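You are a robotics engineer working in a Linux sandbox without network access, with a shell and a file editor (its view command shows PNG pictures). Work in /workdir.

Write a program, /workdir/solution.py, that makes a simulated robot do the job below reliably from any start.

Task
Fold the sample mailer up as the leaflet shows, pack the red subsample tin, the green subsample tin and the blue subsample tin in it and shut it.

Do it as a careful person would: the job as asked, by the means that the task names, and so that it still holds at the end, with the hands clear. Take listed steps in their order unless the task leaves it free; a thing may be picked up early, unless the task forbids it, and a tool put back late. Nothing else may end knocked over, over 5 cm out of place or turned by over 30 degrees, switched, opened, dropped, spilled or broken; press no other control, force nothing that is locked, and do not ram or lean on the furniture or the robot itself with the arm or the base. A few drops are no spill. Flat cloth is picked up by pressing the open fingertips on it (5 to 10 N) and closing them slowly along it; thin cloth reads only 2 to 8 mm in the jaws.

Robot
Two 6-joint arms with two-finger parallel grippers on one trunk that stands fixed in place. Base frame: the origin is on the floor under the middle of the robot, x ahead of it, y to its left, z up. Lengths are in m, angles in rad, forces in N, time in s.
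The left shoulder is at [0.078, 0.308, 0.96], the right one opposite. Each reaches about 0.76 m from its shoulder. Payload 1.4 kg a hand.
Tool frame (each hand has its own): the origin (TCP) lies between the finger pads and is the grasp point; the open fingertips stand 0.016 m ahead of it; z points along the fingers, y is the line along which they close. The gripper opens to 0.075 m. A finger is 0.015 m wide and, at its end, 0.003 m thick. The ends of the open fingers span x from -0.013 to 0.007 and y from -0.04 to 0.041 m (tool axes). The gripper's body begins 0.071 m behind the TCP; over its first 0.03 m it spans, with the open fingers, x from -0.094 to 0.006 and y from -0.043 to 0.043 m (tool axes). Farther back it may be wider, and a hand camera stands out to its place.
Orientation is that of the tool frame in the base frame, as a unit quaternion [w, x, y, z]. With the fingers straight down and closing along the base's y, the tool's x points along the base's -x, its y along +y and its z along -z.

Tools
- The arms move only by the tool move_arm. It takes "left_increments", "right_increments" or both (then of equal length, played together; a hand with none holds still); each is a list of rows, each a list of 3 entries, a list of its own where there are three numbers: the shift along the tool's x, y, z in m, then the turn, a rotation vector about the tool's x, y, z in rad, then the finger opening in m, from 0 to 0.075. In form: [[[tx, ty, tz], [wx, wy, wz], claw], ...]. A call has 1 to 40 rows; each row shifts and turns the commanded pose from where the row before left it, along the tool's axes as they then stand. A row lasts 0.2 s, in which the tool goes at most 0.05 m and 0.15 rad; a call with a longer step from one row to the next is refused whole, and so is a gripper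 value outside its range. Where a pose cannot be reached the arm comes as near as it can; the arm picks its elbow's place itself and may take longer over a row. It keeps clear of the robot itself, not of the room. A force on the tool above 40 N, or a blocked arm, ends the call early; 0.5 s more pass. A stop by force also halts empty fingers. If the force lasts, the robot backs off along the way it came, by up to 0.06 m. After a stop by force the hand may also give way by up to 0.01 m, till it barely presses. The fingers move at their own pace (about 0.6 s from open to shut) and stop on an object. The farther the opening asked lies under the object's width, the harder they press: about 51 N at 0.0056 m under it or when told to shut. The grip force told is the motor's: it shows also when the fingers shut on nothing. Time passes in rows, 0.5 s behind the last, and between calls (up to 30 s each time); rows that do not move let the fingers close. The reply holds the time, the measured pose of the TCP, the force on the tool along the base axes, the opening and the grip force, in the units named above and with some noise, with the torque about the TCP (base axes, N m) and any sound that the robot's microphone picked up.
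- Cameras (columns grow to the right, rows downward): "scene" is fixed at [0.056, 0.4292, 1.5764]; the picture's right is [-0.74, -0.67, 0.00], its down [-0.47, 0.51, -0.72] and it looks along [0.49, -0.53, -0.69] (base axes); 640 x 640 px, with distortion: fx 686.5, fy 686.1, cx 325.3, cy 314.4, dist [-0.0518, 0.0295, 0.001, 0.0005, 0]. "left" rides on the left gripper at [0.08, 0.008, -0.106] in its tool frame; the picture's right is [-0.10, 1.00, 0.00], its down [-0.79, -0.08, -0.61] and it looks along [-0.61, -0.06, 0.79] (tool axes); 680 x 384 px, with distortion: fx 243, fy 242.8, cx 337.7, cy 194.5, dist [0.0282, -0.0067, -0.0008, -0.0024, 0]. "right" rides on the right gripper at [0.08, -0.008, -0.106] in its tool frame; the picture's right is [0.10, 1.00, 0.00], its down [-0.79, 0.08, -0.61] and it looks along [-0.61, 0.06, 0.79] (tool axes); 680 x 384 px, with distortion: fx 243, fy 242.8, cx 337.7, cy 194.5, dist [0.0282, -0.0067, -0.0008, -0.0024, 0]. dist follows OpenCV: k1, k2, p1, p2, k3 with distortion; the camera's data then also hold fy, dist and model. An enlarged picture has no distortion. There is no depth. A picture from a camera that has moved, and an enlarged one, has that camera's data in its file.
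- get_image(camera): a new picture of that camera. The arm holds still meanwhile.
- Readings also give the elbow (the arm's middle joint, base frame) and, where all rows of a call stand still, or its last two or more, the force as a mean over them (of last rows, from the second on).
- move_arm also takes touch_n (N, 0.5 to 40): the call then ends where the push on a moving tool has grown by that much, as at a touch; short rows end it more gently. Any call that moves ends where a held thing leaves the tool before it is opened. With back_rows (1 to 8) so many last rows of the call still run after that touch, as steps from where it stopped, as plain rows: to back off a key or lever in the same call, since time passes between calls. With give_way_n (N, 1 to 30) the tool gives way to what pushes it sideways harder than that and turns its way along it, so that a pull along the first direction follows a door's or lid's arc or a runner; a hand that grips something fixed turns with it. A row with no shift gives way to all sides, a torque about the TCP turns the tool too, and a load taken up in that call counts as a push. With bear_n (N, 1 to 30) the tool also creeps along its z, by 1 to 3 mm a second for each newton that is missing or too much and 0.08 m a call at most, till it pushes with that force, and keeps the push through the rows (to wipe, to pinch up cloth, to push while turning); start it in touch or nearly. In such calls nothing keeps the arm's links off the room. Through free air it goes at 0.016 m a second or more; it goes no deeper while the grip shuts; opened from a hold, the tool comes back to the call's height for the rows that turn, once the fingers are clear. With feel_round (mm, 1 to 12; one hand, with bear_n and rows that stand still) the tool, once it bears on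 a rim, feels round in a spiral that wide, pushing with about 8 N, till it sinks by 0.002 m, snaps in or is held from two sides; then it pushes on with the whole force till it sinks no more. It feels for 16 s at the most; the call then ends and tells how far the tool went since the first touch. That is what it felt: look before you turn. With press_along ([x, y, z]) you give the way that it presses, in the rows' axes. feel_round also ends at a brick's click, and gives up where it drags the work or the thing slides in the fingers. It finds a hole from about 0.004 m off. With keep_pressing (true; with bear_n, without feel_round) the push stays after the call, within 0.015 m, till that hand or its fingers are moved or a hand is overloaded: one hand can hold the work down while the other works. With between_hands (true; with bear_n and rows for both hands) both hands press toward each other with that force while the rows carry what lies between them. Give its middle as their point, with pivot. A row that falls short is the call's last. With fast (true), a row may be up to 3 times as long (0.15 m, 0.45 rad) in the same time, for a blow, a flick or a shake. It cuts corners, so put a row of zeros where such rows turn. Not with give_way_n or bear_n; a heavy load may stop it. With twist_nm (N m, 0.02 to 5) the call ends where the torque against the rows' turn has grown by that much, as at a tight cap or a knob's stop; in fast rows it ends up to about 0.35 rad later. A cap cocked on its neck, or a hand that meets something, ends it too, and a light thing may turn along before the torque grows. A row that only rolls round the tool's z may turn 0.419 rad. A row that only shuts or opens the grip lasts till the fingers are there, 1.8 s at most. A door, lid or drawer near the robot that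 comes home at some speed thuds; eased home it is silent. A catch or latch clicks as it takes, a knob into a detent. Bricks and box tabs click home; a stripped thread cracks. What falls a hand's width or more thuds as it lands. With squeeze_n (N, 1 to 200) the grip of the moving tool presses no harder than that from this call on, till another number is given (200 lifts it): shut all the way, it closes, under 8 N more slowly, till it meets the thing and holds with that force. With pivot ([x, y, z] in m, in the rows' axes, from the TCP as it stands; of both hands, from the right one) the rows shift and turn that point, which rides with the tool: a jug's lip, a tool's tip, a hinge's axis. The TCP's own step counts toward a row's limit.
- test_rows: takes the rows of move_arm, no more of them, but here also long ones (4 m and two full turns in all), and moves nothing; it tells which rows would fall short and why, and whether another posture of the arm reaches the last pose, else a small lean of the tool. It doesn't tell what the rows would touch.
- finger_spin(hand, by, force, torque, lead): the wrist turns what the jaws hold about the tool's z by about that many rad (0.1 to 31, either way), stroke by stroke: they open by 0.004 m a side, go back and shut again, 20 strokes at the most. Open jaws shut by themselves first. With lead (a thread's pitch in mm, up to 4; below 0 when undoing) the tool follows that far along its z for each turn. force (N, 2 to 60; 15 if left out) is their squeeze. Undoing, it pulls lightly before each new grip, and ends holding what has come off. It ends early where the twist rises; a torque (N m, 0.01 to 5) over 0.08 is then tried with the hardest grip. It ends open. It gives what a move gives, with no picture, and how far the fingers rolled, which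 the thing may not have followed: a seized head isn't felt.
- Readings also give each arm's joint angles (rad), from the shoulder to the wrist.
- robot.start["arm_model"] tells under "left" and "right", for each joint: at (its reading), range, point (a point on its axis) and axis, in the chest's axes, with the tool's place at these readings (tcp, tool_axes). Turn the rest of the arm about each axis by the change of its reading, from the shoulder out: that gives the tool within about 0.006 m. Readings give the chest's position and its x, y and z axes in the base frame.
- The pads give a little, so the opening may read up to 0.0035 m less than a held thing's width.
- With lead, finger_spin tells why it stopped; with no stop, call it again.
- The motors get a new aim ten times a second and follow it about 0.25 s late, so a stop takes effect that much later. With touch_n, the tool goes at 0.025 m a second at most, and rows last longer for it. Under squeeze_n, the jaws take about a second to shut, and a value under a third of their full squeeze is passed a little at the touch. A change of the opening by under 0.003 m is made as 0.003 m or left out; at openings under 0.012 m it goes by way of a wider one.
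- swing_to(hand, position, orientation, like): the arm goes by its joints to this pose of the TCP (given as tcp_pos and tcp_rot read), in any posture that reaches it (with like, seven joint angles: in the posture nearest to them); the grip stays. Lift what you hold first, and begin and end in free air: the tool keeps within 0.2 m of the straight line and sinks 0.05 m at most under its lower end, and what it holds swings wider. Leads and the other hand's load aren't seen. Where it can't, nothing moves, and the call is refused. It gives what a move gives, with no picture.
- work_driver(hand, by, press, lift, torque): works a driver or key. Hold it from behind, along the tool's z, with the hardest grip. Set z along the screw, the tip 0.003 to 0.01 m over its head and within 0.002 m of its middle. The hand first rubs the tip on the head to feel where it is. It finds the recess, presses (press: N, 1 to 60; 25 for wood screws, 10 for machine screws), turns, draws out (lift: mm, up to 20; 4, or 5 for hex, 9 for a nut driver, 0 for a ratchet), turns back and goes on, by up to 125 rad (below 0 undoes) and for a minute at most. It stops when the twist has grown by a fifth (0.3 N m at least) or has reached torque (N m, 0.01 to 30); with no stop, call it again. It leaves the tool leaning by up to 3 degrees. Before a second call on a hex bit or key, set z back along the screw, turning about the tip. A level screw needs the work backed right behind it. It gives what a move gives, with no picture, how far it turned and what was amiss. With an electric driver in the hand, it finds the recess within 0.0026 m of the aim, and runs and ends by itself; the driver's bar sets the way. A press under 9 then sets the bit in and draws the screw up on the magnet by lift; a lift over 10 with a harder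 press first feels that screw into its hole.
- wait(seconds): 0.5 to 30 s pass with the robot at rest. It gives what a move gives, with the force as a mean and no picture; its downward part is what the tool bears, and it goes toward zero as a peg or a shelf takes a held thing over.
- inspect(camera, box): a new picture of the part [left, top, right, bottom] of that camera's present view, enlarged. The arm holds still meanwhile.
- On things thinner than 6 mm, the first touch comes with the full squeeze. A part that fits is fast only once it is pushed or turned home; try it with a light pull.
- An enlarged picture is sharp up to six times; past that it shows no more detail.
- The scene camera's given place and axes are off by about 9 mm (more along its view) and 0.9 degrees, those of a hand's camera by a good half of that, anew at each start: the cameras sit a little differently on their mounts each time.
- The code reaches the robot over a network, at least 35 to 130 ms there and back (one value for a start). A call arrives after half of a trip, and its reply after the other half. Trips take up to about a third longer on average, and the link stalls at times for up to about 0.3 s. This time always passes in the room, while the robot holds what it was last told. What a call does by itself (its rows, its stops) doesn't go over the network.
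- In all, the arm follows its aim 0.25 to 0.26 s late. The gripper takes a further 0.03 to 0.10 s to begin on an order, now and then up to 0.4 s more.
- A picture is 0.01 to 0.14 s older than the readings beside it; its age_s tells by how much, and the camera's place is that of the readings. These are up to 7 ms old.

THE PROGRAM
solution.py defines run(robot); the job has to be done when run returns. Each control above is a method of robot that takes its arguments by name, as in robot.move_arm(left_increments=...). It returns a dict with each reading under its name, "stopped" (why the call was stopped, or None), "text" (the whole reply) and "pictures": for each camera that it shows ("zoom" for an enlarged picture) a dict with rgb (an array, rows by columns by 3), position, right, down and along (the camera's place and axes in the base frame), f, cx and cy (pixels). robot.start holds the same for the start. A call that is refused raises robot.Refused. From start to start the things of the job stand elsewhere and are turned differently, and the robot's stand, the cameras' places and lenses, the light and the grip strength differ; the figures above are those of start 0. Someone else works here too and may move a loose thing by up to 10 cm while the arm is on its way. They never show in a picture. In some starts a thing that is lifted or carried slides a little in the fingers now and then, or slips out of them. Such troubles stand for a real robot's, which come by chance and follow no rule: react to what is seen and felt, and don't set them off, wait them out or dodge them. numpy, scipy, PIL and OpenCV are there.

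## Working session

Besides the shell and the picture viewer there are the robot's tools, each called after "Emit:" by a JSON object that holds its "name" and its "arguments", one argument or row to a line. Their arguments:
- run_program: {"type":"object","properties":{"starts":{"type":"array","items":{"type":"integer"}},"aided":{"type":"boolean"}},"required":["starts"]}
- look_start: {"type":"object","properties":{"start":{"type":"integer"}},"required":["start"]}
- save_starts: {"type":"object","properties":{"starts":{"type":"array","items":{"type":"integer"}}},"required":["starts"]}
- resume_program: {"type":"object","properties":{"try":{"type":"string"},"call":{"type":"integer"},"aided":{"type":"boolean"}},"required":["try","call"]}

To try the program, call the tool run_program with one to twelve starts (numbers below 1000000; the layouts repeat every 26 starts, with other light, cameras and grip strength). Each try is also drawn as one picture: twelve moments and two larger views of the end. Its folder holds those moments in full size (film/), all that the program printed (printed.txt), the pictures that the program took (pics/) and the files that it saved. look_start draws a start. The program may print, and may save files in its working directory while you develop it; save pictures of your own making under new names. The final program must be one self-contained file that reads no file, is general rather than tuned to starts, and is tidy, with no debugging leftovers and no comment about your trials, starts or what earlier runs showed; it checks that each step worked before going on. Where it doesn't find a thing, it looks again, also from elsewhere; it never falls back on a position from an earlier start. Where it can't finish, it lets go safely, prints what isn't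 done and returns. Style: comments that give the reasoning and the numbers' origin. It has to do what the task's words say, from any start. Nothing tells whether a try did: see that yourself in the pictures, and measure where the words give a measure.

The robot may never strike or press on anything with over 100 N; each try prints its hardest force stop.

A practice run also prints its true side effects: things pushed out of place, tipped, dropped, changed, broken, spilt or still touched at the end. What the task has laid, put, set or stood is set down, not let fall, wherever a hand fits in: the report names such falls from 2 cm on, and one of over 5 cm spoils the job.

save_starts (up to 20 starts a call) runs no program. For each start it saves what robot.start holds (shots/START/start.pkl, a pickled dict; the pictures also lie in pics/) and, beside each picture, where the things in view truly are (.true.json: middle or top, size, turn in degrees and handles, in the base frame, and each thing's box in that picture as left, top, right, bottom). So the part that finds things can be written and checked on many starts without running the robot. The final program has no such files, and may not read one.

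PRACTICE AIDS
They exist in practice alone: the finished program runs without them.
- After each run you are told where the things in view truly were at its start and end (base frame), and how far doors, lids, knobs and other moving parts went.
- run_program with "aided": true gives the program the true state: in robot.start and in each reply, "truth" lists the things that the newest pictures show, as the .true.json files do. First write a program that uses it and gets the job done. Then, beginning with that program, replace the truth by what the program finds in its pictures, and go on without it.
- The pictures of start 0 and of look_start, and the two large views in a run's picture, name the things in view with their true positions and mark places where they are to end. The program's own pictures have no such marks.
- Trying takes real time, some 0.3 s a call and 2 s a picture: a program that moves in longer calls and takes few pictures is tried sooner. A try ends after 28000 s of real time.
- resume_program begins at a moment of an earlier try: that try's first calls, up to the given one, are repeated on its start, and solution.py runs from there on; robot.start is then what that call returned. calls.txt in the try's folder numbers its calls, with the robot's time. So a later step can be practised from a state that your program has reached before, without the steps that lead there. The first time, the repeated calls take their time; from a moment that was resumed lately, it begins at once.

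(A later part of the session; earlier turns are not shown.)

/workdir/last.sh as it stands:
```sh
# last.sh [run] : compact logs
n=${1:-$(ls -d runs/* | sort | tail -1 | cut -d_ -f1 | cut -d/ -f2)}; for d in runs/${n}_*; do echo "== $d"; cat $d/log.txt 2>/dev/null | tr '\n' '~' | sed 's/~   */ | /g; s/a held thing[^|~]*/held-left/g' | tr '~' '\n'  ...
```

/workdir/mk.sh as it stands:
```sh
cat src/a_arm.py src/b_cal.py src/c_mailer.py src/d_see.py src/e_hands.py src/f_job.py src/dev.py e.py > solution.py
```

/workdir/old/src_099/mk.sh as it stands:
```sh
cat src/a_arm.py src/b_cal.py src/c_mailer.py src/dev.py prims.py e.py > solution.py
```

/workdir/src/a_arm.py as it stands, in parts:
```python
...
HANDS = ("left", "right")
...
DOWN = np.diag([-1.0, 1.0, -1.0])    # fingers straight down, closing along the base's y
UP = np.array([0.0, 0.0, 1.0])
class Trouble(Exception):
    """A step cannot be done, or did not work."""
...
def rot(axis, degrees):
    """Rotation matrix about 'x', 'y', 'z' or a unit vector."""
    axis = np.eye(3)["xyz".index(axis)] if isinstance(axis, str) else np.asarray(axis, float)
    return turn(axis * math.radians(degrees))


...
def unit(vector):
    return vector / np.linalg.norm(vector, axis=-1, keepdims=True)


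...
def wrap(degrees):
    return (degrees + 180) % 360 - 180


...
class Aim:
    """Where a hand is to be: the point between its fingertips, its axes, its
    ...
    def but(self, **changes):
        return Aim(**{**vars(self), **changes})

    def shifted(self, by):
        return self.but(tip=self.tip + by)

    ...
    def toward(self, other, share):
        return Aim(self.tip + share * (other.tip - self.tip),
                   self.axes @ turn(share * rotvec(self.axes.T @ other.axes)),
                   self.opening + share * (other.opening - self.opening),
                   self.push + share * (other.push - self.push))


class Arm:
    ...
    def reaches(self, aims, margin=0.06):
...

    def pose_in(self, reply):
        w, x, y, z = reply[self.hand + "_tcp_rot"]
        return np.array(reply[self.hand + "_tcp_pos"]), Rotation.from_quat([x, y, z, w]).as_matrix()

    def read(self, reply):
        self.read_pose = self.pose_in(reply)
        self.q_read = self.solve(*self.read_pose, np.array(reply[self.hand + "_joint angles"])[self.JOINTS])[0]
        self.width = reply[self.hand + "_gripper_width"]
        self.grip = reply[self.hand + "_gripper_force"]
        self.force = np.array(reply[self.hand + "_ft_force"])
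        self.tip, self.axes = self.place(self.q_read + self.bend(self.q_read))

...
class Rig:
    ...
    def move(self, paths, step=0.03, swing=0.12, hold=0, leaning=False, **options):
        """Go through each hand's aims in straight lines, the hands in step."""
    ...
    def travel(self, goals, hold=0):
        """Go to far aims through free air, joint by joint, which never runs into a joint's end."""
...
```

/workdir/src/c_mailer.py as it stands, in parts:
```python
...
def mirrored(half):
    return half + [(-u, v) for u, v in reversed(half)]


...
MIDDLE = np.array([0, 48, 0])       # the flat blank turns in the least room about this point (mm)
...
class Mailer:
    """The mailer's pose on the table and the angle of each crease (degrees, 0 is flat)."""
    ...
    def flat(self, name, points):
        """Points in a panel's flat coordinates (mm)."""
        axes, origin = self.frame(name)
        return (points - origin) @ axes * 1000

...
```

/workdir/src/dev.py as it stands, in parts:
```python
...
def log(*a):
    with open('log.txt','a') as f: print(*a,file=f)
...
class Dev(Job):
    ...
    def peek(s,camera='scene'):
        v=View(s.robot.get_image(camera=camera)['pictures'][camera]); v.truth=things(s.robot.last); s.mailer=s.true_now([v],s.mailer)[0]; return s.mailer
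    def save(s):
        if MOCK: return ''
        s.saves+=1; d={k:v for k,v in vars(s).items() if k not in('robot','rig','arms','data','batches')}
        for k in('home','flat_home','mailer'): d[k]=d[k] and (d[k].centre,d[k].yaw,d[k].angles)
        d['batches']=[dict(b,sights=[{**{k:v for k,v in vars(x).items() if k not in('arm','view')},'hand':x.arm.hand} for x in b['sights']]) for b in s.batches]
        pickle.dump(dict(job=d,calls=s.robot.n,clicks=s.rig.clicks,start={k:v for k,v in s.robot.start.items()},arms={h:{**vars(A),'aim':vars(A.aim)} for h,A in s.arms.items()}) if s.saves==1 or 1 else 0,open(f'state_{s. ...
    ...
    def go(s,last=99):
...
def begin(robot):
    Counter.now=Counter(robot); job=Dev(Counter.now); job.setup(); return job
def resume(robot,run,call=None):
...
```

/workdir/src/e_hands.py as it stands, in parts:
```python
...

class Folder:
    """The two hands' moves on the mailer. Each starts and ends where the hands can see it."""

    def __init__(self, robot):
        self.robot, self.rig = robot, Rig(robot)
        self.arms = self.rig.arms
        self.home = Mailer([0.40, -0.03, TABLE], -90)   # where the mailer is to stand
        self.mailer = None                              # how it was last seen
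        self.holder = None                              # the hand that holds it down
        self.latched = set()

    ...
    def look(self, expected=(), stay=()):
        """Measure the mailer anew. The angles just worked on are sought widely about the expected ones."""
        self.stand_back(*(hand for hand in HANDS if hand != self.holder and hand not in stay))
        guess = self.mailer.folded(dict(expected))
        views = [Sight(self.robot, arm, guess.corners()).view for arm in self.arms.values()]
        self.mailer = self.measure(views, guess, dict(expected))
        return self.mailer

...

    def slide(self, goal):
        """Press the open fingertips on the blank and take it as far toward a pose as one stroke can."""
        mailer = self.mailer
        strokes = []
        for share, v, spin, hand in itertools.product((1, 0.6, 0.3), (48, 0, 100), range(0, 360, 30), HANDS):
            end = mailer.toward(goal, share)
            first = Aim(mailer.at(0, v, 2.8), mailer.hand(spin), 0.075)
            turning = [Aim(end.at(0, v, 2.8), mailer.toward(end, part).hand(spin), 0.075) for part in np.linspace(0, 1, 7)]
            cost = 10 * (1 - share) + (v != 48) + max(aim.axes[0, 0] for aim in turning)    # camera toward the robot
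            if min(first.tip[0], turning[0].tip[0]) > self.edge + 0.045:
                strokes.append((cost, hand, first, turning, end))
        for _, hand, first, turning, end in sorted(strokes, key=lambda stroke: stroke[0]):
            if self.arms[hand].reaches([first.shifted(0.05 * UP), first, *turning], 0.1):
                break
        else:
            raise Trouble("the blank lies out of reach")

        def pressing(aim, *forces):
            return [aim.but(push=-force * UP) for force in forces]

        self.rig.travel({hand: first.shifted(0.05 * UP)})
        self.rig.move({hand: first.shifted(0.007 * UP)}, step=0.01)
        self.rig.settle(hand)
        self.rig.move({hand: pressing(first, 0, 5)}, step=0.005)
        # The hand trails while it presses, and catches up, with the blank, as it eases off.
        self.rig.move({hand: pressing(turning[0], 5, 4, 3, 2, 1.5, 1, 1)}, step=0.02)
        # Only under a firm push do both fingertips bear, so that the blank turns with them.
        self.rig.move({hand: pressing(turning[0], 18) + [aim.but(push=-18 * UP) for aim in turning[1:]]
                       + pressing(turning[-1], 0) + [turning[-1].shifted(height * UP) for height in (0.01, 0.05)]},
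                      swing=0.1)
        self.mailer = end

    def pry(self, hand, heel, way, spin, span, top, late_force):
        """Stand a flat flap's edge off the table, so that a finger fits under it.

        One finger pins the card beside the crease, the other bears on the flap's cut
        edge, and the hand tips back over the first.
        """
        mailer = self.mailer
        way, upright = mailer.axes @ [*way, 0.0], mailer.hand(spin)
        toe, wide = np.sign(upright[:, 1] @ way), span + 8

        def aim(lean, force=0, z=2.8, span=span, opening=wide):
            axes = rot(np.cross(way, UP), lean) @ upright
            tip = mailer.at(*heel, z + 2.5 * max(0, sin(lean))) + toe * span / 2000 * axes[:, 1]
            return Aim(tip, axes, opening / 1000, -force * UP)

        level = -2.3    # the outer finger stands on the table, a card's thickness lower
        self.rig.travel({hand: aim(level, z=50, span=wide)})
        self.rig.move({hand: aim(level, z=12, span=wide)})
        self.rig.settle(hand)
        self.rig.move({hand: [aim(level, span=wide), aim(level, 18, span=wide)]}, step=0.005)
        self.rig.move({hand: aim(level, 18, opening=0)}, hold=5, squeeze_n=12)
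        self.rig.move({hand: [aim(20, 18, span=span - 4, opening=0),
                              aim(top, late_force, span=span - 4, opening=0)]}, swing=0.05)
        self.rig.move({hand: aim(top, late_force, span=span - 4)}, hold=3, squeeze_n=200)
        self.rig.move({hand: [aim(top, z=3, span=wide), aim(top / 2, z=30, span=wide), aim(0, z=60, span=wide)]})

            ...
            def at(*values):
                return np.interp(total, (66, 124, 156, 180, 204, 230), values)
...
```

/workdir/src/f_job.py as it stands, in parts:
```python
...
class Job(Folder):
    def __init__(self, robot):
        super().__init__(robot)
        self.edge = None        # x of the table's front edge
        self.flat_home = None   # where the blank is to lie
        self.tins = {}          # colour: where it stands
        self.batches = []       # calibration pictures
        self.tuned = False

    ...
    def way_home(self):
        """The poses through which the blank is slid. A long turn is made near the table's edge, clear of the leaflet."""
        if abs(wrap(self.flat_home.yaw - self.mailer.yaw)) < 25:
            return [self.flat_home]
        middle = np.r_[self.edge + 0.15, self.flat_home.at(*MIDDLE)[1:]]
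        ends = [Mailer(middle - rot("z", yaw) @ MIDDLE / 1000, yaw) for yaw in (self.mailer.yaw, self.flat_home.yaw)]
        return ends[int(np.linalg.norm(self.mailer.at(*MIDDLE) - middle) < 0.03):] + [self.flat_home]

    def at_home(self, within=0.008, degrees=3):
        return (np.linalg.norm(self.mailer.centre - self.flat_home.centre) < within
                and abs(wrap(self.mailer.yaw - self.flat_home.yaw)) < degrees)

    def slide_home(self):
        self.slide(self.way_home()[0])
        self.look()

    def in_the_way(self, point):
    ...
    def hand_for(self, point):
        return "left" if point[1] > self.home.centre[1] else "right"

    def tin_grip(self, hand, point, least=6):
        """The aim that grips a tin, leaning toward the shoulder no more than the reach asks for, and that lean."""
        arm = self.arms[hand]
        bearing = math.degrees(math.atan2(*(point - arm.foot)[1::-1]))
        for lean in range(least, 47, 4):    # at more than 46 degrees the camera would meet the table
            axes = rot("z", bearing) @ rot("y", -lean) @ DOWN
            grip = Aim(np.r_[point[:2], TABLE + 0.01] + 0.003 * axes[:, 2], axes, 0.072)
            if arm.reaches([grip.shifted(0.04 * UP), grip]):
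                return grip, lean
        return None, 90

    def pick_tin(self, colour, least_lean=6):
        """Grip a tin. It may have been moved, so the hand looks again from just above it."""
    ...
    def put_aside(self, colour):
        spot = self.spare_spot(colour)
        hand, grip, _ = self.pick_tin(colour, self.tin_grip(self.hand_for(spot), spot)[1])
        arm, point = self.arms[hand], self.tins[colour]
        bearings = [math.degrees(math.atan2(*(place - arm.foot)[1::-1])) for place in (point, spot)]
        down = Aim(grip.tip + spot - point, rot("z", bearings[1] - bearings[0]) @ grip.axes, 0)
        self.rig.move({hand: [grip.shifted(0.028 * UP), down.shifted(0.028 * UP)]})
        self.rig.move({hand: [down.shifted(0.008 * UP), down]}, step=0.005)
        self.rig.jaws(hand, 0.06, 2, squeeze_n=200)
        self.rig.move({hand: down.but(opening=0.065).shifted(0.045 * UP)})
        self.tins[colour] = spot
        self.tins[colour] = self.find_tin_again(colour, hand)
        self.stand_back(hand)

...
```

```bash
cd /workdir; ls runs/103*/pics | grep png | tr '\n' ' '; python3 - <<'E'
from PIL import Image
import glob
fs=sorted(glob.glob('runs/103*/pics/*_scene.png'))[-8:]
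print(fs)
W=Image.new('RGB',(4*400,2*400))
for i,f in enumerate(fs):
    W.paste(Image.open(f).crop((200,120,520,440)).resize((400,400),Image.LANCZOS),(i%4*400,i//4*400))
W.save('v/m.png')
E
```

```text
070_scene.png 072_scene.png 077_scene.png 079_scene.png 084_scene.png 086_scene.png 091_scene.png 093_scene.png 098_scene.png 100_scene.png 105_scene.png 107_scene.png 111_scene.png 113_scene.png 117_scene.png 119_scene.png 123_scene.png 125_scene.png 129_scene.png 135_scene.png 141_scene.png ['runs/103_start0/pics/113_scene.png', 'runs/103_start0/pics/117_scene.png', 'runs/103_start0/pics/119_scene.png', 'runs/103_start0/pics/123_scene.png', 'runs/103_start0/pics/125_scene.png', 'runs/103_start0/pics/129_scene.png', 'runs/103_start0/pics/135_scene.png', 'runs/103_start0/pics/141_scene.png']
```

View /workdir/v/m.png

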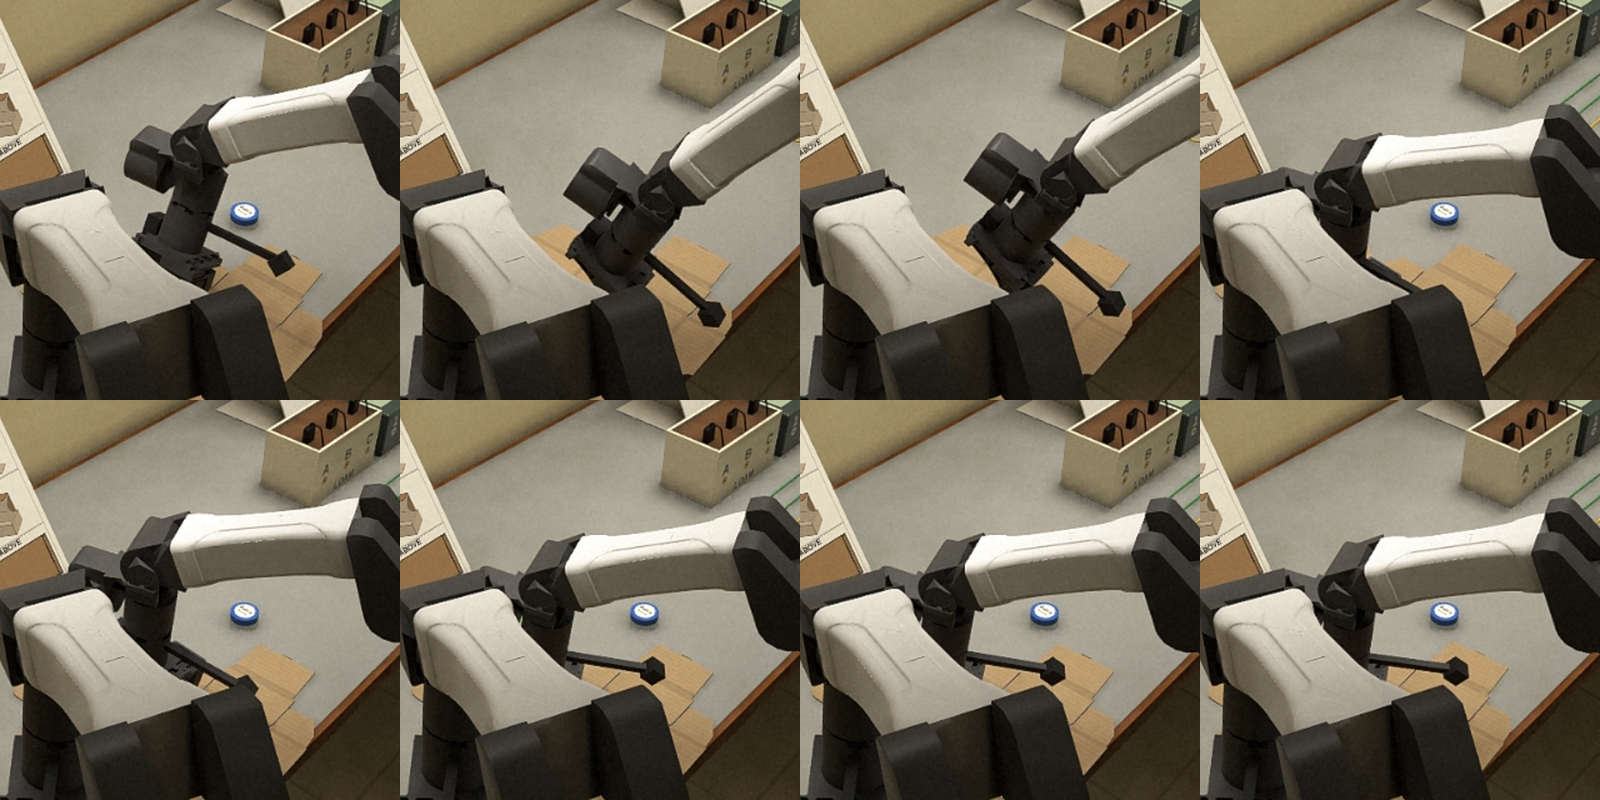

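```bash
cd /workdir; cat > e.py <<'E'
def run(robot):
    j=resume(robot,'102_start0',52); g=j.rig
    def two(name,pts,dyaw,d,F,step=0.008,ff=0.4,lean=15):
        m=j.mailer; e=Mailer(m.at(*MIDDLE)+d-rot('z',m.yaw+dyaw)@MIDDLE/1000,m.yaw+dyaw)
        def aim(h,s,F=0,z=0,ff=0):
            side=g.arms[h].side; ax=rot('x',side*lean)@DOWN; p=pts[h]
            way=unit(m.toward(e,s+.01).at(*p,0)-m.toward(e,s).at(*p,0))
            return Aim(m.toward(e,s).at(*p,3.5+z),ax,0,-F*UP+ff*F*way)
        g.travel({h:aim(h,0,z=40) for h in HANDS}); g.move({h:[aim(h,0,z=6),aim(h,0),aim(h,0,F)] for h in HANDS},step=0.008)
        g.move({h:[aim(h,s,F,0,ff) for s in np.linspace(0,1,6)] for h in HANDS},step=step)
        miss={h[0]:np.round((g.arms[h].tip-g.arms[h].aim.tip)*1000) for h in HANDS}
        g.move({h:[aim(h,1),aim(h,1,z=40)] for h in HANDS}); n=j.peek()
        log(name,'asked',dyaw,np.round(np.array(d[:2])*1000),'got',round(wrap(n.yaw-m.yaw),1),np.round((n.at(*MIDDLE)-m.at(*MIDDLE))[:2]*1000),miss)
    flaps=dict(left=(-185,0),right=(185,0)); ears=dict(left=(-113,80),right=(113,80)); mid=dict(left=(-75,80),right=(75,80))
    two('flaps6',flaps,0,[-0.03,0.06,0],6)
    two('flaps6',flaps,-20,[0,0,0],6)
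    two('flaps10',flaps,20,[0,0,0],10)
    two('ears8',ears,-25,[0,0,0],8)
    two('ears8fast',ears,25,[0,0,0],8,step=0.025)
    two('mid8',mid,-25,[0,0,0],8)
    two('ears14',ears,20,[-0.02,0.03,0],14,ff=0.3)
    # edge push
    for F in (1.0,3.0):
        m=j.mailer; h='right'; ax=DOWN; sg=1 if F<2 else -1
        c=m.at(-70,48,0)
        def aim(a,F=0,z=0): return Aim(c+rot('z',sg*a)@(m.at(190,-sg*62,0)-c)+z*UP/1000,ax,0,-F*UP)
        g.travel({h:aim(0,z=40)}); g.move({h:[aim(0,z=8),aim(0),aim(0,F)]},step=0.008)
        g.move({h:[aim(a,F) for a in (5,10,15,20)]},step=0.008); miss=np.round((g.arms[h].tip-g.arms[h].aim.tip)*1000)
        g.move({h:[aim(19),aim(19,z=40)]}); n=j.peek()
        log('edge',F,'got',round(wrap(n.yaw-m.yaw),1),np.round((n.at(*MIDDLE)-m.at(*MIDDLE))[:2]*1000),miss)
E
sh mk.sh
```

```text
(no output)
```

Emit:
{"name": "resume_program", "arguments": {
  "try": "102_start0",
  "call": 52,
  "aided": true
}}

```text
start 0: the program crashed; ended at 113 s after 18 calls; force stops 0; side effects: mailer right back ear is still touched; mailer left back ear is still touched; picture: runs/104_start0/film.png
truly, at the start (base frame, m): sample mailer middle [0.474, -0.143, 0.741], turned -88.0 degrees; subsample tin middle [0.545, 0.081, 0.749], turned 179.0 degrees; sample mailer inside top [0.478, -0.143, 0.743], turned -88.0 degrees; subsample tin middle [0.511, 0.187, 0.749], turned 0.0 degrees; subsample tin middle [0.594, -0.366, 0.749], turned 173.0 degrees; sample mailer right front ear middle [0.398, -0.258, 0.741], turned to -0.0 degrees (shut 90.0, open 0.0); sample mailer front wall middle [0.394, -0.146, 0.741], turned to -0.0 degrees (shut 90.0, open 0.0); sample mailer right outer wall middle [0.477, -0.266, 0.741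], turned to -0.0 degrees (shut 90.0, open 0.0); sample mailer right wall top middle [0.478, -0.298, 0.741], turned to -0.0 degrees (shut 90.0, open 0.0); sample mailer right inner wall middle [0.479, -0.33, 0.741], turned to 0.0 degrees (shut 90.0, open 0.0); sample mailer left front ear middle [0.392, -0.033, 0.741], turned to -0.0 degrees (shut 90.0, open 0.0); sample mailer right back ear middle [0.556, -0.253, 0.741], turned to 0.0 degrees (shut 90.0, open 0.0); sample mailer back wall middle [0.555, -0.141, 0.741], turned to -0.0 degrees (shut 90.0, open 0.0); sample mailer left outer wall middle [0.47, -0.021, 0.741], turned to -0.0 degrees (shut 90.0, open 0.0); sample mailer left wall top middle [0.469, 0.012, 0.741], turned to -0.0 degrees (shut 90.0, open 0.0); sample mailer left back ear middle [0.55, -0.029, 0.741], turned to 0.0 degrees (shut 90.0, open 0.0)
truly, at the end (base frame, m): sample mailer middle [0.438, -0.075, 0.742], turned -103.0 degrees; subsample tin middle [0.609, 0.174, 0.749], turned -169.0 degrees; sample mailer inside top [0.442, -0.075, 0.743], turned -103.0 degrees; subsample tin middle [0.597, 0.279, 0.749], turned 13.0 degrees; subsample tin middle [0.594, -0.366, 0.749], turned 173.0 degrees; sample mailer right back ear middle [0.49, -0.202, 0.741], turned to -0.1 degrees (shut 90.0, open 0.0); sample mailer left back ear middle [0.541, 0.017, 0.741], turned to -0.1 degrees (shut 90.0, open 0.0); sample mailer right outer wall middle [0.41, -0.194, 0.742], turned to 0.0 degrees (shut 90.0, open 0.0); sample mailer left lid wing middle [0.618, -0.011, 0.742], turned to 0.1 degrees (shut 90.0, open 0.0); sample mailer right wall top middle [0.403, -0.225, 0.742], turned to -0.1 degrees (shut 90.0, open 0.0); sample mailer left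 outer wall middle [0.466, 0.045, 0.742], turned to 0.1 degrees (shut 90.0, open 0.0); sample mailer right lid wing middle [0.57, -0.211, 0.742], turned to 0.0 degrees (shut 90.0, open 0.0); sample mailer left wall top middle [0.474, 0.076, 0.742], turned to -0.1 degrees (shut 90.0, open 0.0); sample mailer right inner wall middle [0.396, -0.256, 0.742], turned to 0.1 degrees (shut 90.0, open 0.0); sample mailer left inner wall middle [0.481, 0.107, 0.742], turned to 0.1 degrees (shut 90.0, open 0.0); sample mailer back wall middle [0.517, -0.093, 0.741], turned to 0.0 degrees (shut 90.0, open 0.0)
truly, parts that move: sample mailer right front ear turns from 90 (shut) to 0 (open) degrees: -0 at the start, -0 to -0 on the way, 0 at the end; sample mailer front wall turns from 90 (shut) to 0 (open) degrees: -0 at the start, -0 to -0 on the way, -0 at the end; sample mailer right outer wall turns from 90 (shut) to 0 (open) degrees: -0 at the start, -0 to -0 on the way, 0 at the end; sample mailer right wall top turns from 90 (shut) to 0 (open) degrees: -0 at the start, -0.2 to -0 on the way, -0.1 at the end; sample mailer right inner wall turns from 90 (shut) to 0 (open) degrees: 0 at the start, 0 to 0.2 on the way, 0.1 at the end; sample mailer left front ear turns from 90 (shut) to 0 (open) degrees: -0 at the start, -0 to -0 on the way, 0 at the end; sample mailer right back ear turns from 90 (shut) to 0 (open) degrees: 0 at the start, -0.1 to 0 on the way, -0.1 at the end; sample mailer back wall turns from 90 (shut) to 0 (open) degrees: -0 at the start, -0 to -0 on the way, 0 at the end
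Traceback (most recent call last):
  File "solution.py", line 1747, in run
    two('ears8',ears,-25,[0,0,0],8)
    ~~~^^^^^^^^^^^^^^^^^^^^^^^^^^^^
  File "solution.py", line 1741, in two
    g.move({h:[aim(h,1),aim(h,1,z=40)] for h in HANDS}); n=j.peek()
    ~~~~~~^^^^^^^^^^^^^^^^^^^^^^^^^^^^^^^^^^^^^^^^^^^^^
  File "solution.py", line 314, in move
    poses[hand].append(self.arms[hand].command_for(aim) + (aim.opening,))
                       ~~~~~~~~~~~~~~~~~~~~~~~~~~~^^^^^
  File "solution.py", line 217, in command_for
    q = self.posture(aim, self.q)
  File "solution.py", line 182, in posture
    raise OutOfReach(f"the {self.hand} hand cannot reach {np.round(aim.tip, 3)}")
<run_path>.OutOfReach: the left hand cannot reach [0.565 0.013 0.784]
```

```bash
cd /workdir; sh last.sh
```

```text
== runs/104_start0
flaps6 asked 0 [-30.  60.] got -0.2 [-28.  53.] {'l': array([-6.,  7., -6.]), 'r': array([-0.,  1., -3.])}
flaps6 asked -20 [0 0] got -16.0 [-1.  1.] {'l': array([ 2.,  5., -6.]), 'r': array([-2., -0., -3.])}
flaps10 asked 20 [0 0] got 18.0 [-1.  4.] {'l': array([-10.,   6.,  -6.]), 'r': array([ 3.,  0., -3.])}
```

```bash
cd /workdir; cat rp.py; python3 - <<'E'
import re
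p='src/e_hands.py'; s=open(p).read()
a=s.index('    def slide(self, goal):'); b=s.index('    def pry(self, hand')
s=s[:a]+'''    def slide(self, goal):
        """Press both hands on the blank and take it as far toward a pose as one stroke can.

        Fingertips grip card little better than the table does. The blank follows them by some
        85 percent, and turns only if they are far apart and each on a small panel.
        """
        mailer = self.mailer

        def way(hand, spot, share):
            arm, aims = self.arms[hand], []
            for part in np.linspace(0, share, 6):
                tip = mailer.toward(goal, part).at(*spot, 3.5)
                lean = np.interp(np.linalg.norm((tip - arm.foot)[:2]), (0.42, 0.62), (0, 34))
                aims.append(Aim(tip, rot("x", arm.side * 10) @ arm.leaning_back(tip, lean), 0))
            return aims

        def can_go(hand, aims):
            lifted = [aim.shifted(0.04 * UP) for aim in (aims[0], aims[-1])]
            return (min(aim.tip[0] for aim in aims) > max(self.edge + 0.03, 0.29)
                    and self.arms[hand].reaches([lifted[0], *aims[::5], lifted[1]], 0.1))

        def gap(pair):
            return min(left.tip[1] - right.tip[1] for left, right in zip(*pair))

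        for share in (1, 0.7, 0.5, 0.35, 0.2):
            ways = [[aims for aims in (way(hand, spot, share) for spot in PRESS_SPOTS) if can_go(hand, aims)]
                    for hand in HANDS]
            pair = max(itertools.product(*ways), key=gap, default=None)
            if pair and gap(pair) > 0.19:
                break
        else:
            raise Trouble("the blank lies out of reach")
        ways = dict(zip(HANDS, pair))
        self.rig.travel({hand: aims[0].shifted(0.04 * UP) for hand, aims in ways.items()})
        self.rig.move({hand: [aims[0].shifted(0.008 * UP), aims[0], aims[0].but(push=-8 * UP)]
                       for hand, aims in ways.items()}, step=0.008)
        self.rig.move({hand: [aim.but(push=-8 * UP + 3 * unit(drag + 1e-9)) for aim, drag in
                              zip(aims, np.gradient([aim.tip for aim in aims], axis=0))]
                       for hand, aims in ways.items()}, step=0.012)
        self.rig.move({hand: [aims[-1], aims[-1].shifted(0.04 * UP)] for hand, aims in ways.items()})
        self.mailer = mailer.toward(goal, 0.85 * share)
        self.look()

'''+s[b:]
s=s.replace('''class Folder:
''','''# The middles of the flat blank's outer panels (mm).
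PRESS_SPOTS = [(0, -80), (0, 232)] + mirrored([(113, -78), (182, 0), (113, 78), (104, 165)])


class Folder:
''')
s=s.replace('''        self.mailer = None                              # how it was last seen
''','''        self.mailer = None                              # how it was last seen
        self.edge = None                                # x of the table's front edge
''')
open(p,'w').write(s)
p='src/a_arm.py'; s=open(p).read()
s=s.replace('''    def pose_in(self, reply):''','''    def leaning_back(self, point, lean):
        """Tool axes over a point, the camera toward the shoulder and the hand leaning that way."""
        return rot("z", math.degrees(math.atan2(*(point - self.foot)[1::-1]))) @ rot("y", -lean) @ DOWN

    def pose_in(self, reply):''')
open(p,'w').write(s)
p='src/f_job.py'; s=open(p).read()
s=s.replace('''        self.edge = None        # x of the table's front edge
''','')
s=s.replace('''        bearing = math.degrees(math.atan2(*(point - arm.foot)[1::-1]))
        for lean in range(least, 47, 4):    # at more than 46 degrees the camera would meet the table
            axes = rot("z", bearing) @ rot("y", -lean) @ DOWN
''','''        for lean in range(least, 47, 4):    # at more than 46 degrees the camera would meet the table
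            axes = arm.leaning_back(point, lean)
''')
s=s.replace('''        hand, grip, _ = self.pick_tin(colour, self.tin_grip(self.hand_for(spot), spot)[1])
        arm, point = self.arms[hand], self.tins[colour]
        bearings = [math.degrees(math.atan2(*(place - arm.foot)[1::-1])) for place in (point, spot)]
        down = Aim(grip.tip + spot - point, rot("z", bearings[1] - bearings[0]) @ grip.axes, 0)
''','''        hand, grip, lean = self.pick_tin(colour, self.tin_grip(self.hand_for(spot), spot)[1])
        down = Aim(grip.tip + spot - self.tins[colour], self.arms[hand].leaning_back(spot, lean), 0)
''')
s=s.replace('''    def at_home(self, within=0.008, degrees=3):
        return (np.linalg.norm(self.mailer.centre - self.flat_home.centre) < within
                and abs(wrap(self.mailer.yaw - self.flat_home.yaw)) < degrees)

    def slide_home(self):
        self.slide(self.way_home()[0])
        self.look()
''','''    def at_home(self):
        u, v, _ = self.flat_home.flat("base", self.mailer.centre)
        return abs(u) < 15 and abs(v) < 7 and abs(wrap(self.mailer.yaw - self.flat_home.yaw)) < 2.5

    def slide_home(self):
        for _ in range(4):
            if not self.at_home():
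                self.slide(self.way_home()[0])
''')
open(p,'w').write(s)
E
cat > e.py <<'E'
def run(robot): begin(robot).go()
E
sh mk.sh; time python3 mock.py all c last=1
```

```text
import re
def rep(path,name,new):
    s=open(path).read(); a=s.index('def '+name+'('); m=re.search(r'\n(?=\S)',s[a:]); b=a+m.end() if m else len(s)
    open(path,'w').write(s[:a]+new.strip('\n')+'\n'+s[b:])
def sub(path,old,new):
    s=open(path).read(); assert s.count(old)==1,(s.count(old),old); open(path,'w').write(s.replace(old,new))
0 ok calls 42 time 70 rows 241 pics 6
1 ok calls 49 time 84 rows 296 pics 8
    put_aside>put_aside:l ymax 0.423
2 ok calls 35 time 58 rows 196 pics 4
3 ok calls 33 time 53 rows 185 pics 6
4 ok calls 44 time 70 rows 228 pics 4
5 ok calls 42 time 70 rows 242 pics 6
6 ok calls 35 time 58 rows 197 pics 4
    put_aside>put_aside:l ymax 0.424
7 ok calls 42 time 73 rows 257 pics 6
8 ok calls 58 time 93 rows 317 pics 8
9 ok calls 56 time 102 rows 370 pics 10
10 ok calls 49 time 83 rows 293 pics 8
11 ok calls 26 time 43 rows 149 pics 4
12 ok calls 47 time 77 rows 274 pics 10
13 ok calls 49 time 80 rows 279 pics 8
    put_aside>put_aside:l shelf 18
14 ok calls 19 time 32 rows 109 pics 2
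15 ok calls 26 time 41 rows 141 pics 4
16 ok calls 72 time 128 rows 459 pics 12
17 put the red tin aside : the red tin stands out of reach ['put_aside', 'pick_tin']
18 ok calls 65 time 113 rows 398 pics 10
19 ok calls 49 time 84 rows 297 pics 8
20 ok calls 70 time 116 rows 414 pics 14
21 ok calls 35 time 56 rows 185 pics 4
22 ok calls 35 time 56 rows 185 pics 4
23 ok calls 51 time 83 rows 282 pics 6
24 ok calls 33 time 56 rows 201 pics 6
25 ok calls 42 time 68 rows 230 pics 6
real	1m56.802s
user	1m55.069s
sys	0m0.612s
```

Emit:
{"name": "run_program", "arguments": {
  "starts": [15,0,16],
  "aided": true
}}

```text
start 15: the program ran to its end; ended at 451 s after 275 calls; force stops 2, the hardest at 40 N; side effects: none; picture: runs/105_start15/film.png
truly, at the start (base frame, m): sample mailer middle [0.427, -0.042, 0.741], turned -97.0 degrees; subsample tin middle [0.498, 0.216, 0.749], turned -120.0 degrees; sample mailer inside top [0.431, -0.042, 0.743], turned -97.0 degrees; subsample tin middle [0.609, 0.157, 0.749], turned -179.0 degrees; subsample tin middle [0.563, -0.313, 0.749], turned -100.0 degrees; sample mailer left front ear middle [0.361, 0.079, 0.741], turned to -0.0 degrees (shut 90.0, open 0.0); sample mailer left inner wall middle [0.448, 0.144, 0.741], turned to -0.0 degrees (shut 90.0, open 0.0); sample mailer left wall top middle [0.445, 0.112, 0.741], turned to -0.0 degrees (shut 90.0, open 0.0); sample mailer left outer wall middle [0.441, 0.08, 0.741], turned to -0.0 degrees (shut 90.0, open 0.0); sample mailer right front ear middle [0.336, -0.144, 0.741], turned to -0.0 degrees (shut 90.0, open 0.0); sample mailer front wall middle [0.347, -0.032, 0.741], turned to 0.0 degrees (shut 90.0, open 0.0); sample mailer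 right outer wall middle [0.413, -0.163, 0.741], turned to -0.0 degrees (shut 90.0, open 0.0); sample mailer left back ear middle [0.518, 0.061, 0.741], turned to 0.0 degrees (shut 90.0, open 0.0); sample mailer right wall top middle [0.409, -0.195, 0.741], turned to -0.0 degrees (shut 90.0, open 0.0); sample mailer right inner wall middle [0.406, -0.227, 0.741], turned to -0.0 degrees (shut 90.0, open 0.0); sample mailer right back ear middle [0.493, -0.162, 0.741], turned to 0.0 degrees (shut 90.0, open 0.0)
truly, at the end (base frame, m): sample mailer middle [0.394, -0.028, 0.742], turned -87.0 degrees; subsample tin middle [0.583, 0.257, 0.749], turned -113.0 degrees; sample mailer inside top [0.398, -0.028, 0.743], turned -87.0 degrees; subsample tin middle [0.609, 0.157, 0.749], turned -179.0 degrees; subsample tin middle [0.563, -0.313, 0.749], turned -100.0 degrees; sample mailer left inner wall middle [0.384, 0.157, 0.748], turned to 13.0 degrees (shut 90.0, open 0.0); sample mailer right inner wall middle [0.403, -0.214, 0.748], turned to 13.5 degrees (shut 90.0, open 0.0); sample mailer right front ear middle [0.33, -0.144, 0.763], turned to 0.1 degrees (shut 90.0, open 0.0); sample mailer left wall top middle [0.386, 0.126, 0.742], turned to -0.7 degrees (shut 90.0, open 0.0); sample mailer left front ear middle [0.319, 0.08, 0.763], turned to 0.0 degrees (shut 90.0, open 0.0); sample mailer right wall top middle [0.402, -0.183, 0.742], turned to -0.2 degrees (shut 90.0, open 0.0); sample mailer left outer wall middle [0.388, 0.094, 0.742], turned to 0.2 degrees (shut 90.0, open 0.0); sample mailer right outer wall middle [0.4, -0.151, 0.742], turned to 0.3 degrees (shut 90.0, open 0.0); sample mailer left back ear middle [0.467, 0.088, 0.742], turned to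 0.3 degrees (shut 90.0, open 0.0); sample mailer right back ear middle [0.478, -0.137, 0.742], turned to 0.3 degrees (shut 90.0, open 0.0); sample mailer front wall middle [0.324, -0.032, 0.763], turned to 50.0 degrees (shut 90.0, open 0.0)
truly, parts that move: sample mailer left front ear turns from 90 (shut) to 0 (open) degrees: -0 at the start, -0 to -0 on the way, 0 at the end; sample mailer left inner wall turns from 90 (shut) to 0 (open) degrees: -0 at the start, -0 to 37.9 on the way, 13 at the end; sample mailer left wall top turns from 90 (shut) to 0 (open) degrees: -0 at the start, -0.9 to 2.9 on the way, -0.7 at the end; sample mailer left outer wall turns from 90 (shut) to 0 (open) degrees: -0 at the start, -0.1 to 0.8 on the way, 0.2 at the end; sample mailer right front ear turns from 90 (shut) to 0 (open) degrees: -0 at the start, -0 to 0.2 on the way, 0.1 at the end; sample mailer front wall turns from 90 (shut) to 0 (open) degrees: 0 at the start, 0 to 102.6 on the way, 50 at the end; sample mailer right outer wall turns from 90 (shut) to 0 (open) degrees: -0 at the start, -0.2 to 0.5 on the way, 0.3 at the end; sample mailer left back ear turns from 90 (shut) to 0 (open) degrees: 0 at the start, 0 to 0.3 on the way, 0.3 at the end

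start 0: the program ran to its end; ended at 481 s after 299 calls; force stops 0; side effects: none; picture: runs/105_start0/film.png
truly, at the start (base frame, m): sample mailer middle [0.474, -0.143, 0.741], turned -88.0 degrees; subsample tin middle [0.545, 0.081, 0.749], turned 179.0 degrees; sample mailer inside top [0.478, -0.143, 0.743], turned -88.0 degrees; subsample tin middle [0.511, 0.187, 0.749], turned 0.0 degrees; subsample tin middle [0.594, -0.366, 0.749], turned 173.0 degrees; sample mailer right front ear middle [0.398, -0.258, 0.741], turned to -0.0 degrees (shut 90.0, open 0.0); sample mailer front wall middle [0.394, -0.146, 0.741], turned to -0.0 degrees (shut 90.0, open 0.0); sample mailer right outer wall middle [0.477, -0.266, 0.741], turned to -0.0 degrees (shut 90.0, open 0.0); sample mailer right wall top middle [0.478, -0.298, 0.741], turned to -0.0 degrees (shut 90.0, open 0.0); sample mailer right inner wall middle [0.479, -0.33, 0.741], turned to 0.0 degrees (shut 90.0, open 0.0); sample mailer left front ear middle [0.392, -0.033, 0.741], turned to -0.0 degrees (shut 90.0, open 0.0); sample mailer right back ear middle [0.556, -0.253, 0.741], turned to 0.0 degrees (shut 90.0, open 0.0); sample mailer back wall middle [0.555, -0.141, 0.741], turned to -0.0 degrees (shut 90.0, open 0.0); sample mailer left outer wall middle [0.47, -0.021, 0.741], turned to -0.0 degrees (shut 90.0, open 0.0); sample mailer left wall top middle [0.469, 0.012, 0.741], turned to -0.0 degrees (shut 90.0, open 0.0); sample mailer left back ear middle [0.55, -0.029, 0.741], turned to 0.0 degrees (shut 90.0, open 0.0)
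truly, at the end (base frame, m): sample mailer middle [0.442, -0.041, 0.742], turned -92.0 degrees; subsample tin middle [0.605, 0.176, 0.749], turned -169.0 degrees; sample mailer inside top [0.446, -0.041, 0.743], turned -92.0 degrees; subsample tin middle [0.606, 0.275, 0.749], turned 12.0 degrees; subsample tin middle [0.594, -0.366, 0.749], turned 173.0 degrees; sample mailer right inner wall middle [0.436, -0.227, 0.748], turned to 12.6 degrees (shut 90.0, open 0.0); sample mailer left inner wall middle [0.447, 0.144, 0.748], turned to 13.2 degrees (shut 90.0, open 0.0); sample mailer right wall top middle [0.437, -0.196, 0.742], turned to -0.5 degrees (shut 90.0, open 0.0); sample mailer left wall top middle [0.446, 0.113, 0.742], turned to -0.6 degrees (shut 90.0, open 0.0); sample mailer right front ear middle [0.36, -0.152, 0.745], turned to 0.0 degrees (shut 90.0, open 0.0); sample mailer right outer wall middle [0.438, -0.164, 0.742], turned to 0.1 degrees (shut 90.0, open 0.0); sample mailer left front ear middle [0.366, 0.073, 0.745], turned to 0.0 degrees (shut 90.0, open 0.0); sample mailer left outer wall middle [0.445, 0.081, 0.742], turned to 0.2 degrees (shut 90.0, open 0.0); sample mailer right back ear middle [0.517, -0.156, 0.742], turned to 0.1 degrees (shut 90.0, open 0.0); sample mailer left back ear middle [0.524, 0.069, 0.742], turned to 0.3 degrees (shut 90.0, open 0.0); sample mailer front wall middle [0.362, -0.039, 0.745], turned to 6.5 degrees (shut 90.0, open 0.0)
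truly, parts that move: sample mailer right front ear turns from 90 (shut) to 0 (open) degrees: -0 at the start, -0 to -0 on the way, 0 at the end; sample mailer front wall turns from 90 (shut) to 0 (open) degrees: -0 at the start, -0 to 6.5 on the way, 6.5 at the end; sample mailer right outer wall turns from 90 (shut) to 0 (open) degrees: -0 at the start, -0.1 to 0.1 on the way, 0.1 at the end; sample mailer right wall top turns from 90 (shut) to 0 (open) degrees: -0 at the start, -0.5 to 3.4 on the way, -0.5 at the end; sample mailer right inner wall turns from 90 (shut) to 0 (open) degrees: 0 at the start, 0 to 37.2 on the way, 12.6 at the end; sample mailer left front ear turns from 90 (shut) to 0 (open) degrees: -0 at the start, -0 to -0 on the way, 0 at the end; sample mailer right back ear turns from 90 (shut) to 0 (open) degrees: 0 at the start, 0 to 0.1 on the way, 0.1 at the end; sample mailer back wall turns from 90 (shut) to 0 (open) degrees: -0 at the start, -0 to 0.3 on the way, 0 at the end

start 16: the program ran to its end; ended at 565 s after 321 calls; force stops 1, the hardest at 40 N; side effects: mailer front is still touched; picture: runs/105_start16/film.png
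truly, at the start (base frame, m): sample mailer middle [0.463, -0.223, 0.741], turned 165.0 degrees; subsample tin middle [0.456, 0.127, 0.749], turned -116.0 degrees; sample mailer inside top [0.462, -0.227, 0.743], turned 165.0 degrees; subsample tin middle [0.514, -0.038, 0.749], turned -82.0 degrees; subsample tin middle [0.654, -0.468, 0.749], turned 108.0 degrees; sample mailer right back ear middle [0.333, -0.27, 0.741], turned to 0.0 degrees (shut 90.0, open 0.0); sample mailer right lid wing middle [0.321, -0.35, 0.741], turned to 0.0 degrees (shut 90.0, open 0.0); sample mailer right wall top middle [0.313, -0.183, 0.741], turned to -0.0 degrees (shut 90.0, open 0.0); sample mailer right inner wall middle [0.283, -0.174, 0.741], turned to -0.0 degrees (shut 90.0, open 0.0); sample mailer right outer wall middle [0.344, -0.191, 0.741], turned to -0.0 degrees (shut 90.0, open 0.0); sample mailer right front ear middle [0.375, -0.118, 0.741], turned to -0.0 degrees (shut 90.0, open 0.0); sample mailer back wall middle [0.441, -0.301, 0.741], turned to -0.0 degrees (shut 90.0, open 0.0); sample mailer lid middle [0.421, -0.377, 0.741], turned to -0.0 degrees (shut 90.0, open 0.0); sample mailer tuck flap middle [0.401, -0.45, 0.741], turned to -0.0 degrees (shut 90.0, open 0.0); sample mailer front wall middle [0.484, -0.146, 0.741], turned to 0.0 degrees (shut 90.0, open 0.0); sample mailer left lid wing middle [0.52, -0.405, 0.741], turned to 0.0 degrees (shut 90.0, open 0.0)
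truly, at the end (base frame, m): sample mailer middle [0.419, -0.033, 0.742], turned -97.0 degrees; subsample tin middle [0.59, 0.22, 0.749], turned -100.0 degrees; sample mailer inside top [0.423, -0.034, 0.743], turned -97.0 degrees; subsample tin middle [0.555, -0.489, 0.749], turned -135.0 degrees; subsample tin middle [0.38, -0.524, 0.749], turned 88.0 degrees; sample mailer left front ear middle [0.38, 0.085, 0.769], turned to 0.1 degrees (shut 90.0, open 0.0); sample mailer front wall middle [0.367, -0.027, 0.77], turned to 87.6 degrees (shut 90.0, open 0.0); sample mailer left outer wall middle [0.433, 0.089, 0.742], turned to 0.7 degrees (shut 90.0, open 0.0); sample mailer left wall top middle [0.437, 0.121, 0.742], turned to -0.7 degrees (shut 90.0, open 0.0); sample mailer left back ear middle [0.489, 0.072, 0.768], turned to -1.2 degrees (shut 90.0, open 0.0); sample mailer back wall middle [0.476, -0.04, 0.77], turned to 78.8 degrees (shut 90.0, open 0.0); sample mailer left inner wall middle [0.441, 0.151, 0.749], turned to 13.4 degrees (shut 90.0, open 0.0); sample mailer left lid wing middle [0.502, 0.061, 0.848], turned to 0.4 degrees (shut 90.0, open 0.0); sample mailer lid middle [0.49, -0.041, 0.848], turned to 0.7 degrees (shut 90.0, open 0.0); sample mailer right lid wing middle [0.479, -0.144, 0.848], turned to -3.0 degrees (shut 90.0, open 0.0); sample mailer right front ear middle [0.354, -0.139, 0.769], turned to 0.3 degrees (shut 90.0, open 0.0)
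truly, parts that move: sample mailer right back ear turns from 90 (shut) to 0 (open) degrees: 0 at the start, -13.1 to 94.3 on the way, 53.9 at the end; sample mailer right lid wing turns from 90 (shut) to 0 (open) degrees: 0 at the start, -20.1 to 28 on the way, -3 at the end; sample mailer right wall top turns from 90 (shut) to 0 (open) degrees: -0 at the start, -4.3 to 2.2 on the way, -1.3 at the end; sample mailer right inner wall turns from 90 (shut) to 0 (open) degrees: -0 at the start, -0 to 38.3 on the way, 10.7 at the end; sample mailer right outer wall turns from 90 (shut) to 0 (open) degrees: -0 at the start, -1.3 to 1.4 on the way, 0.1 at the end; sample mailer right front ear turns from 90 (shut) to 0 (open) degrees: -0 at the start, -0.1 to 0.4 on the way, 0.3 at the end; sample mailer back wall turns from 90 (shut) to 0 (open) degrees: -0 at the start, -0 to 142.4 on the way, 78.8 at the end; sample mailer lid turns from 90 (shut) to 0 (open) degrees: -0 at the start, -1.3 to 9.2 on the way, 0.7 at the end
```

```bash
cd /workdir; sh last.sh "" 260
```

```text
== runs/105_start0
0 find the mailer and the tins | cal [1.7 2.6] 0.11 miss 1.3 1.0 1.6 0.9 2.1 1.6 1.5 1.4
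22 put the red tin aside | tin [0. 0.] 0 | tin [ 1. -1.] 0
38 put the green tin aside | tin [0. 0.] 0 | tin [ 2. -2.] 0
53 slide the blank within reach | 60 M12,-1,2 
60 calibrate the arms | cal [0.3 2.5] -0.01 miss 2.8 2.4 2.3 2.4 0.6 1.9 1.9 0.9 0.8 0.7 1.2 0.8
87 crease the left side flap | 99 M10,-1,1 liw=13
99 crease the right side flap | 111 M11,-1,1 riw=13
111 crease the front wall | 123 M9,-2,1 fw=6
123 crease the back wall | 130 M10,-2,1  | 143 M9,-2,1 fw=6 bw?
143 raise the front wall | 150 M9,-2,1  | 167 M9,-2,1 fw=6
167 crease the back wall | 174 M10,-1,0  | 187 M10,-1,0 fw=6 bw?
187 raise the front wall | 194 M10,-1,0  | 211 M10,-1,0 fw=6
211 crease the back wall | 218 M10,-1,0  | 231 M10,-1,0 fw=6 bw?
231 raise the front wall | 238 M10,-1,0  | 255 M10,-1,0 fw=6
255 crease the back wall | 262 M9,-0,0  | 275 M9,-1,0 fw=6 bw?
275 raise the front wall | 282 M9,-1,0  | 299 M8,-0,0 fw=6
GIVEN UP cannot crease the back wall
calls 299 pics 66 time 480 real 315
== runs/105_start15
0 find the mailer and the tins | cal [5.2 1.6] 0.4 miss 0.7 1.1 1.7 0.6 0.7 0.9 1.0 0.8
22 put the red tin aside | tin [0. 0.] 0 | tin [-4. -0.] 0
38 slide the blank within reach | 45 M-1,-0,1 
45 calibrate the arms | cal [4.6 0.6] 0.27 miss 1.2 1.1 0.9 8.2 9.3 1.1 1.2 5.8 1.2 0.6 2.0 1.3
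72 crease the left side flap | 84 M-2,-1,1 liw=13
84 crease the right side flap | 96 M-2,0,1 riw=14
96 crease the front wall | 108 M-2,-2,1 fw=6
108 crease the back wall | 115 M-2,-2,1  | 128 M-2,0,2 fw=8 bw?
128 raise the front wall | 135 M-2,0,2  | 154 M-1,2,3 fw=50
154 crease the back wall | 161 M-1,2,3  | 174 M-1,2,3 fw=50 bw?
174 raise the back wall | 181 M-1,2,3  | STOP 186 row 5 (right hand): force at 40 N (the readin | TROUBLE 186 stopped in row 5 (right hand): the force on t raise_back/move/send | 195 M-0,-2,3 
195 crease the back wall | 202 M-0,-2,3  | 215 M1,-2,3 fw=50 bw?
215 raise the back wall | 222 M1,-2,3  | STOP 224 row 2 (right hand): the arm was blocked; the  | TROUBLE 224 stopped in row 2 (right hand): the arm was bl raise_back/move/send | 233 M1,-9,4 
233 crease the back wall | 240 M1,-9,4  | 253 M1,-9,4 fw=50 bw?
253 raise the back wall | 260 M0,-9,4  | STOP 266 row 1 (left hand): force at 40 N (the reading | TROUBLE 266 stopped in row 1 (left hand): the force on th raise_back/move/send | 275 M-1,-12,9 
GIVEN UP cannot crease the back wall
calls 275 pics 64 time 451 real 300
== runs/105_start16
0 find the mailer and the tins | cal [-9.9  3.4] 0.14 miss 0.4 0.4 0.5 0.4 0.5 0.6 1.0 0.8
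22 put the red tin aside | tin [0. 0.] 0 | tin [-11.   4.] 0
38 put the green tin aside | tin [0. 0.] 0 | tin [-4. -5.] 0
53 put the blue tin aside | tin [0. 0.] 0 | tin [ 1. -1.] 0
68 slide the blank within reach | 75 M-34,37,-98  | 82 M-45,-10,-39  | 89 M-11,-28,-4  | 96 M-2,-4,-2 
96 calibrate the arms | cal [-9.8  2.3] 0.65 miss 0.4 0.3 0.9 1.1 0.8 0.9 0.7 0.9 1.0 0.7 0.8 1.0
123 crease the left side flap | 135 M-2,-3,-1 liw=13
135 crease the right side flap | 147 M-1,-3,-1 riw=13
147 crease the front wall | 159 M-1,-4,-1 fw=7
159 crease the back wall | 166 M-1,-4,-1  | 179 M1,5,-0 t31 fw=10 bw?
179 raise the front wall | 186 M1,-3,-0 bw=23 | 206 M1,-1,1  fw?
206 raise the back wall | 213 M1,-1,1 fw=49 | 237 M-4,-17,4 rlw=-16 l=5 bw=135 | 251 M0,-3,2 rlw=-3 rbe=-1 bw? lbe?
251 fold the right back ear in | 259 M24,24,-7 fw=37 | 270 M-0,6,-22 bw=81 rbe=1
270 fold the right back ear in | 281 M-27,-2,-34 bw=84 l=1 rbe?
281 fold the right back ear in | 291 M-27,-2,-34  rbe?
291 fold the right front ear in | TROUBLE 292 an arm fell short of its way fold_ear/travel/move/send | STOP 296 row 2 (right hand): force at 40 N (the readin | 301 M-48,6,-29 riw=11
301 fold the right back ear in | 310 M2,-1,-0 fw=88 bw=79 | 321 M1,-1,-0  rbe?
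GIVEN UP cannot fold the right back ear in
calls 321 pics 70 time 565 real 407
```

```bash
cd /workdir; grep -n "^def " prims.py; awk '/^def crack_back/,/^def raise_front/' prims.py | head -60; sed -n 108,130p runs/105_start15/calls.txt | tr '\n' ';'
```

```text
1:def pry(x,jobs,end=22,squeeze=12,down=18,start=-2.3,gap=67):
17:def hold(x,hand,u,v,lu,lv,F=20,w=0,spin=None,above=50):
22:def fork(m,ax,depth,force,u=65,opening=0.04):
26:def tilted(m,th):
29:def lift_base(x):
43:def wing_sweep(x,top=163):
67:def back_press(x,Wd,top=163):
79:def poke_back(x,hand,top=97):
87:def front_sweep(x,top=104):
106:def ear(x,hand,wall,top=138,r=32):
125:def ears(x,hand,top=138):
131:def unhold(x,hand,up=70):
133:def jaw(m,s,point,lean,opening,finger,push=(0,0,0),lv=0):
136:def side(x,hand,V=-18,LV=-27,skip=False):
167:def hold_wall(x,hand,F=18,to=88,u=62,lean=28):
176:def let_go(x,hand):
180:def latch(x,hand,V=-18,LV=-27,h=14,sq=30):
198:def tin(x,hand,at,u,v=0):
223:def lid_back(x,hand,top=56):
232:def wing(x,hand,P=12,top=163):
251:def wing_crack(x,hand,top=98,sw=20):
263:def tuck_crack(x,hand,top=96,lat=50,U=45):
273:def shut(x,hand,B=120,r=31,U=0,lat=20,skip=False):
108 189.2 s inspect;109 191.9 s move_arm;110 193.9 s move_arm;111 194.7 s move_arm;112 195.5 s move_arm;113 198.1 s move_arm;114 198.2 s inspect;115 198.4 s inspect;116 200.8 s move_arm;117 201.9 s move_arm;118 202.7 s move_arm;119 203.6 s move_arm;120 205.4 s move_arm;121 206.7 s move_arm;122 211.7 s move_arm;123 215.1 s move_arm;124 217.6 s move_arm;125 221.4 s move_arm;126 224.1 s move_arm;127 224.2 s inspect;128 224.3 s inspect;129 227.3 s move_arm;130 229.4 s move_arm;
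```

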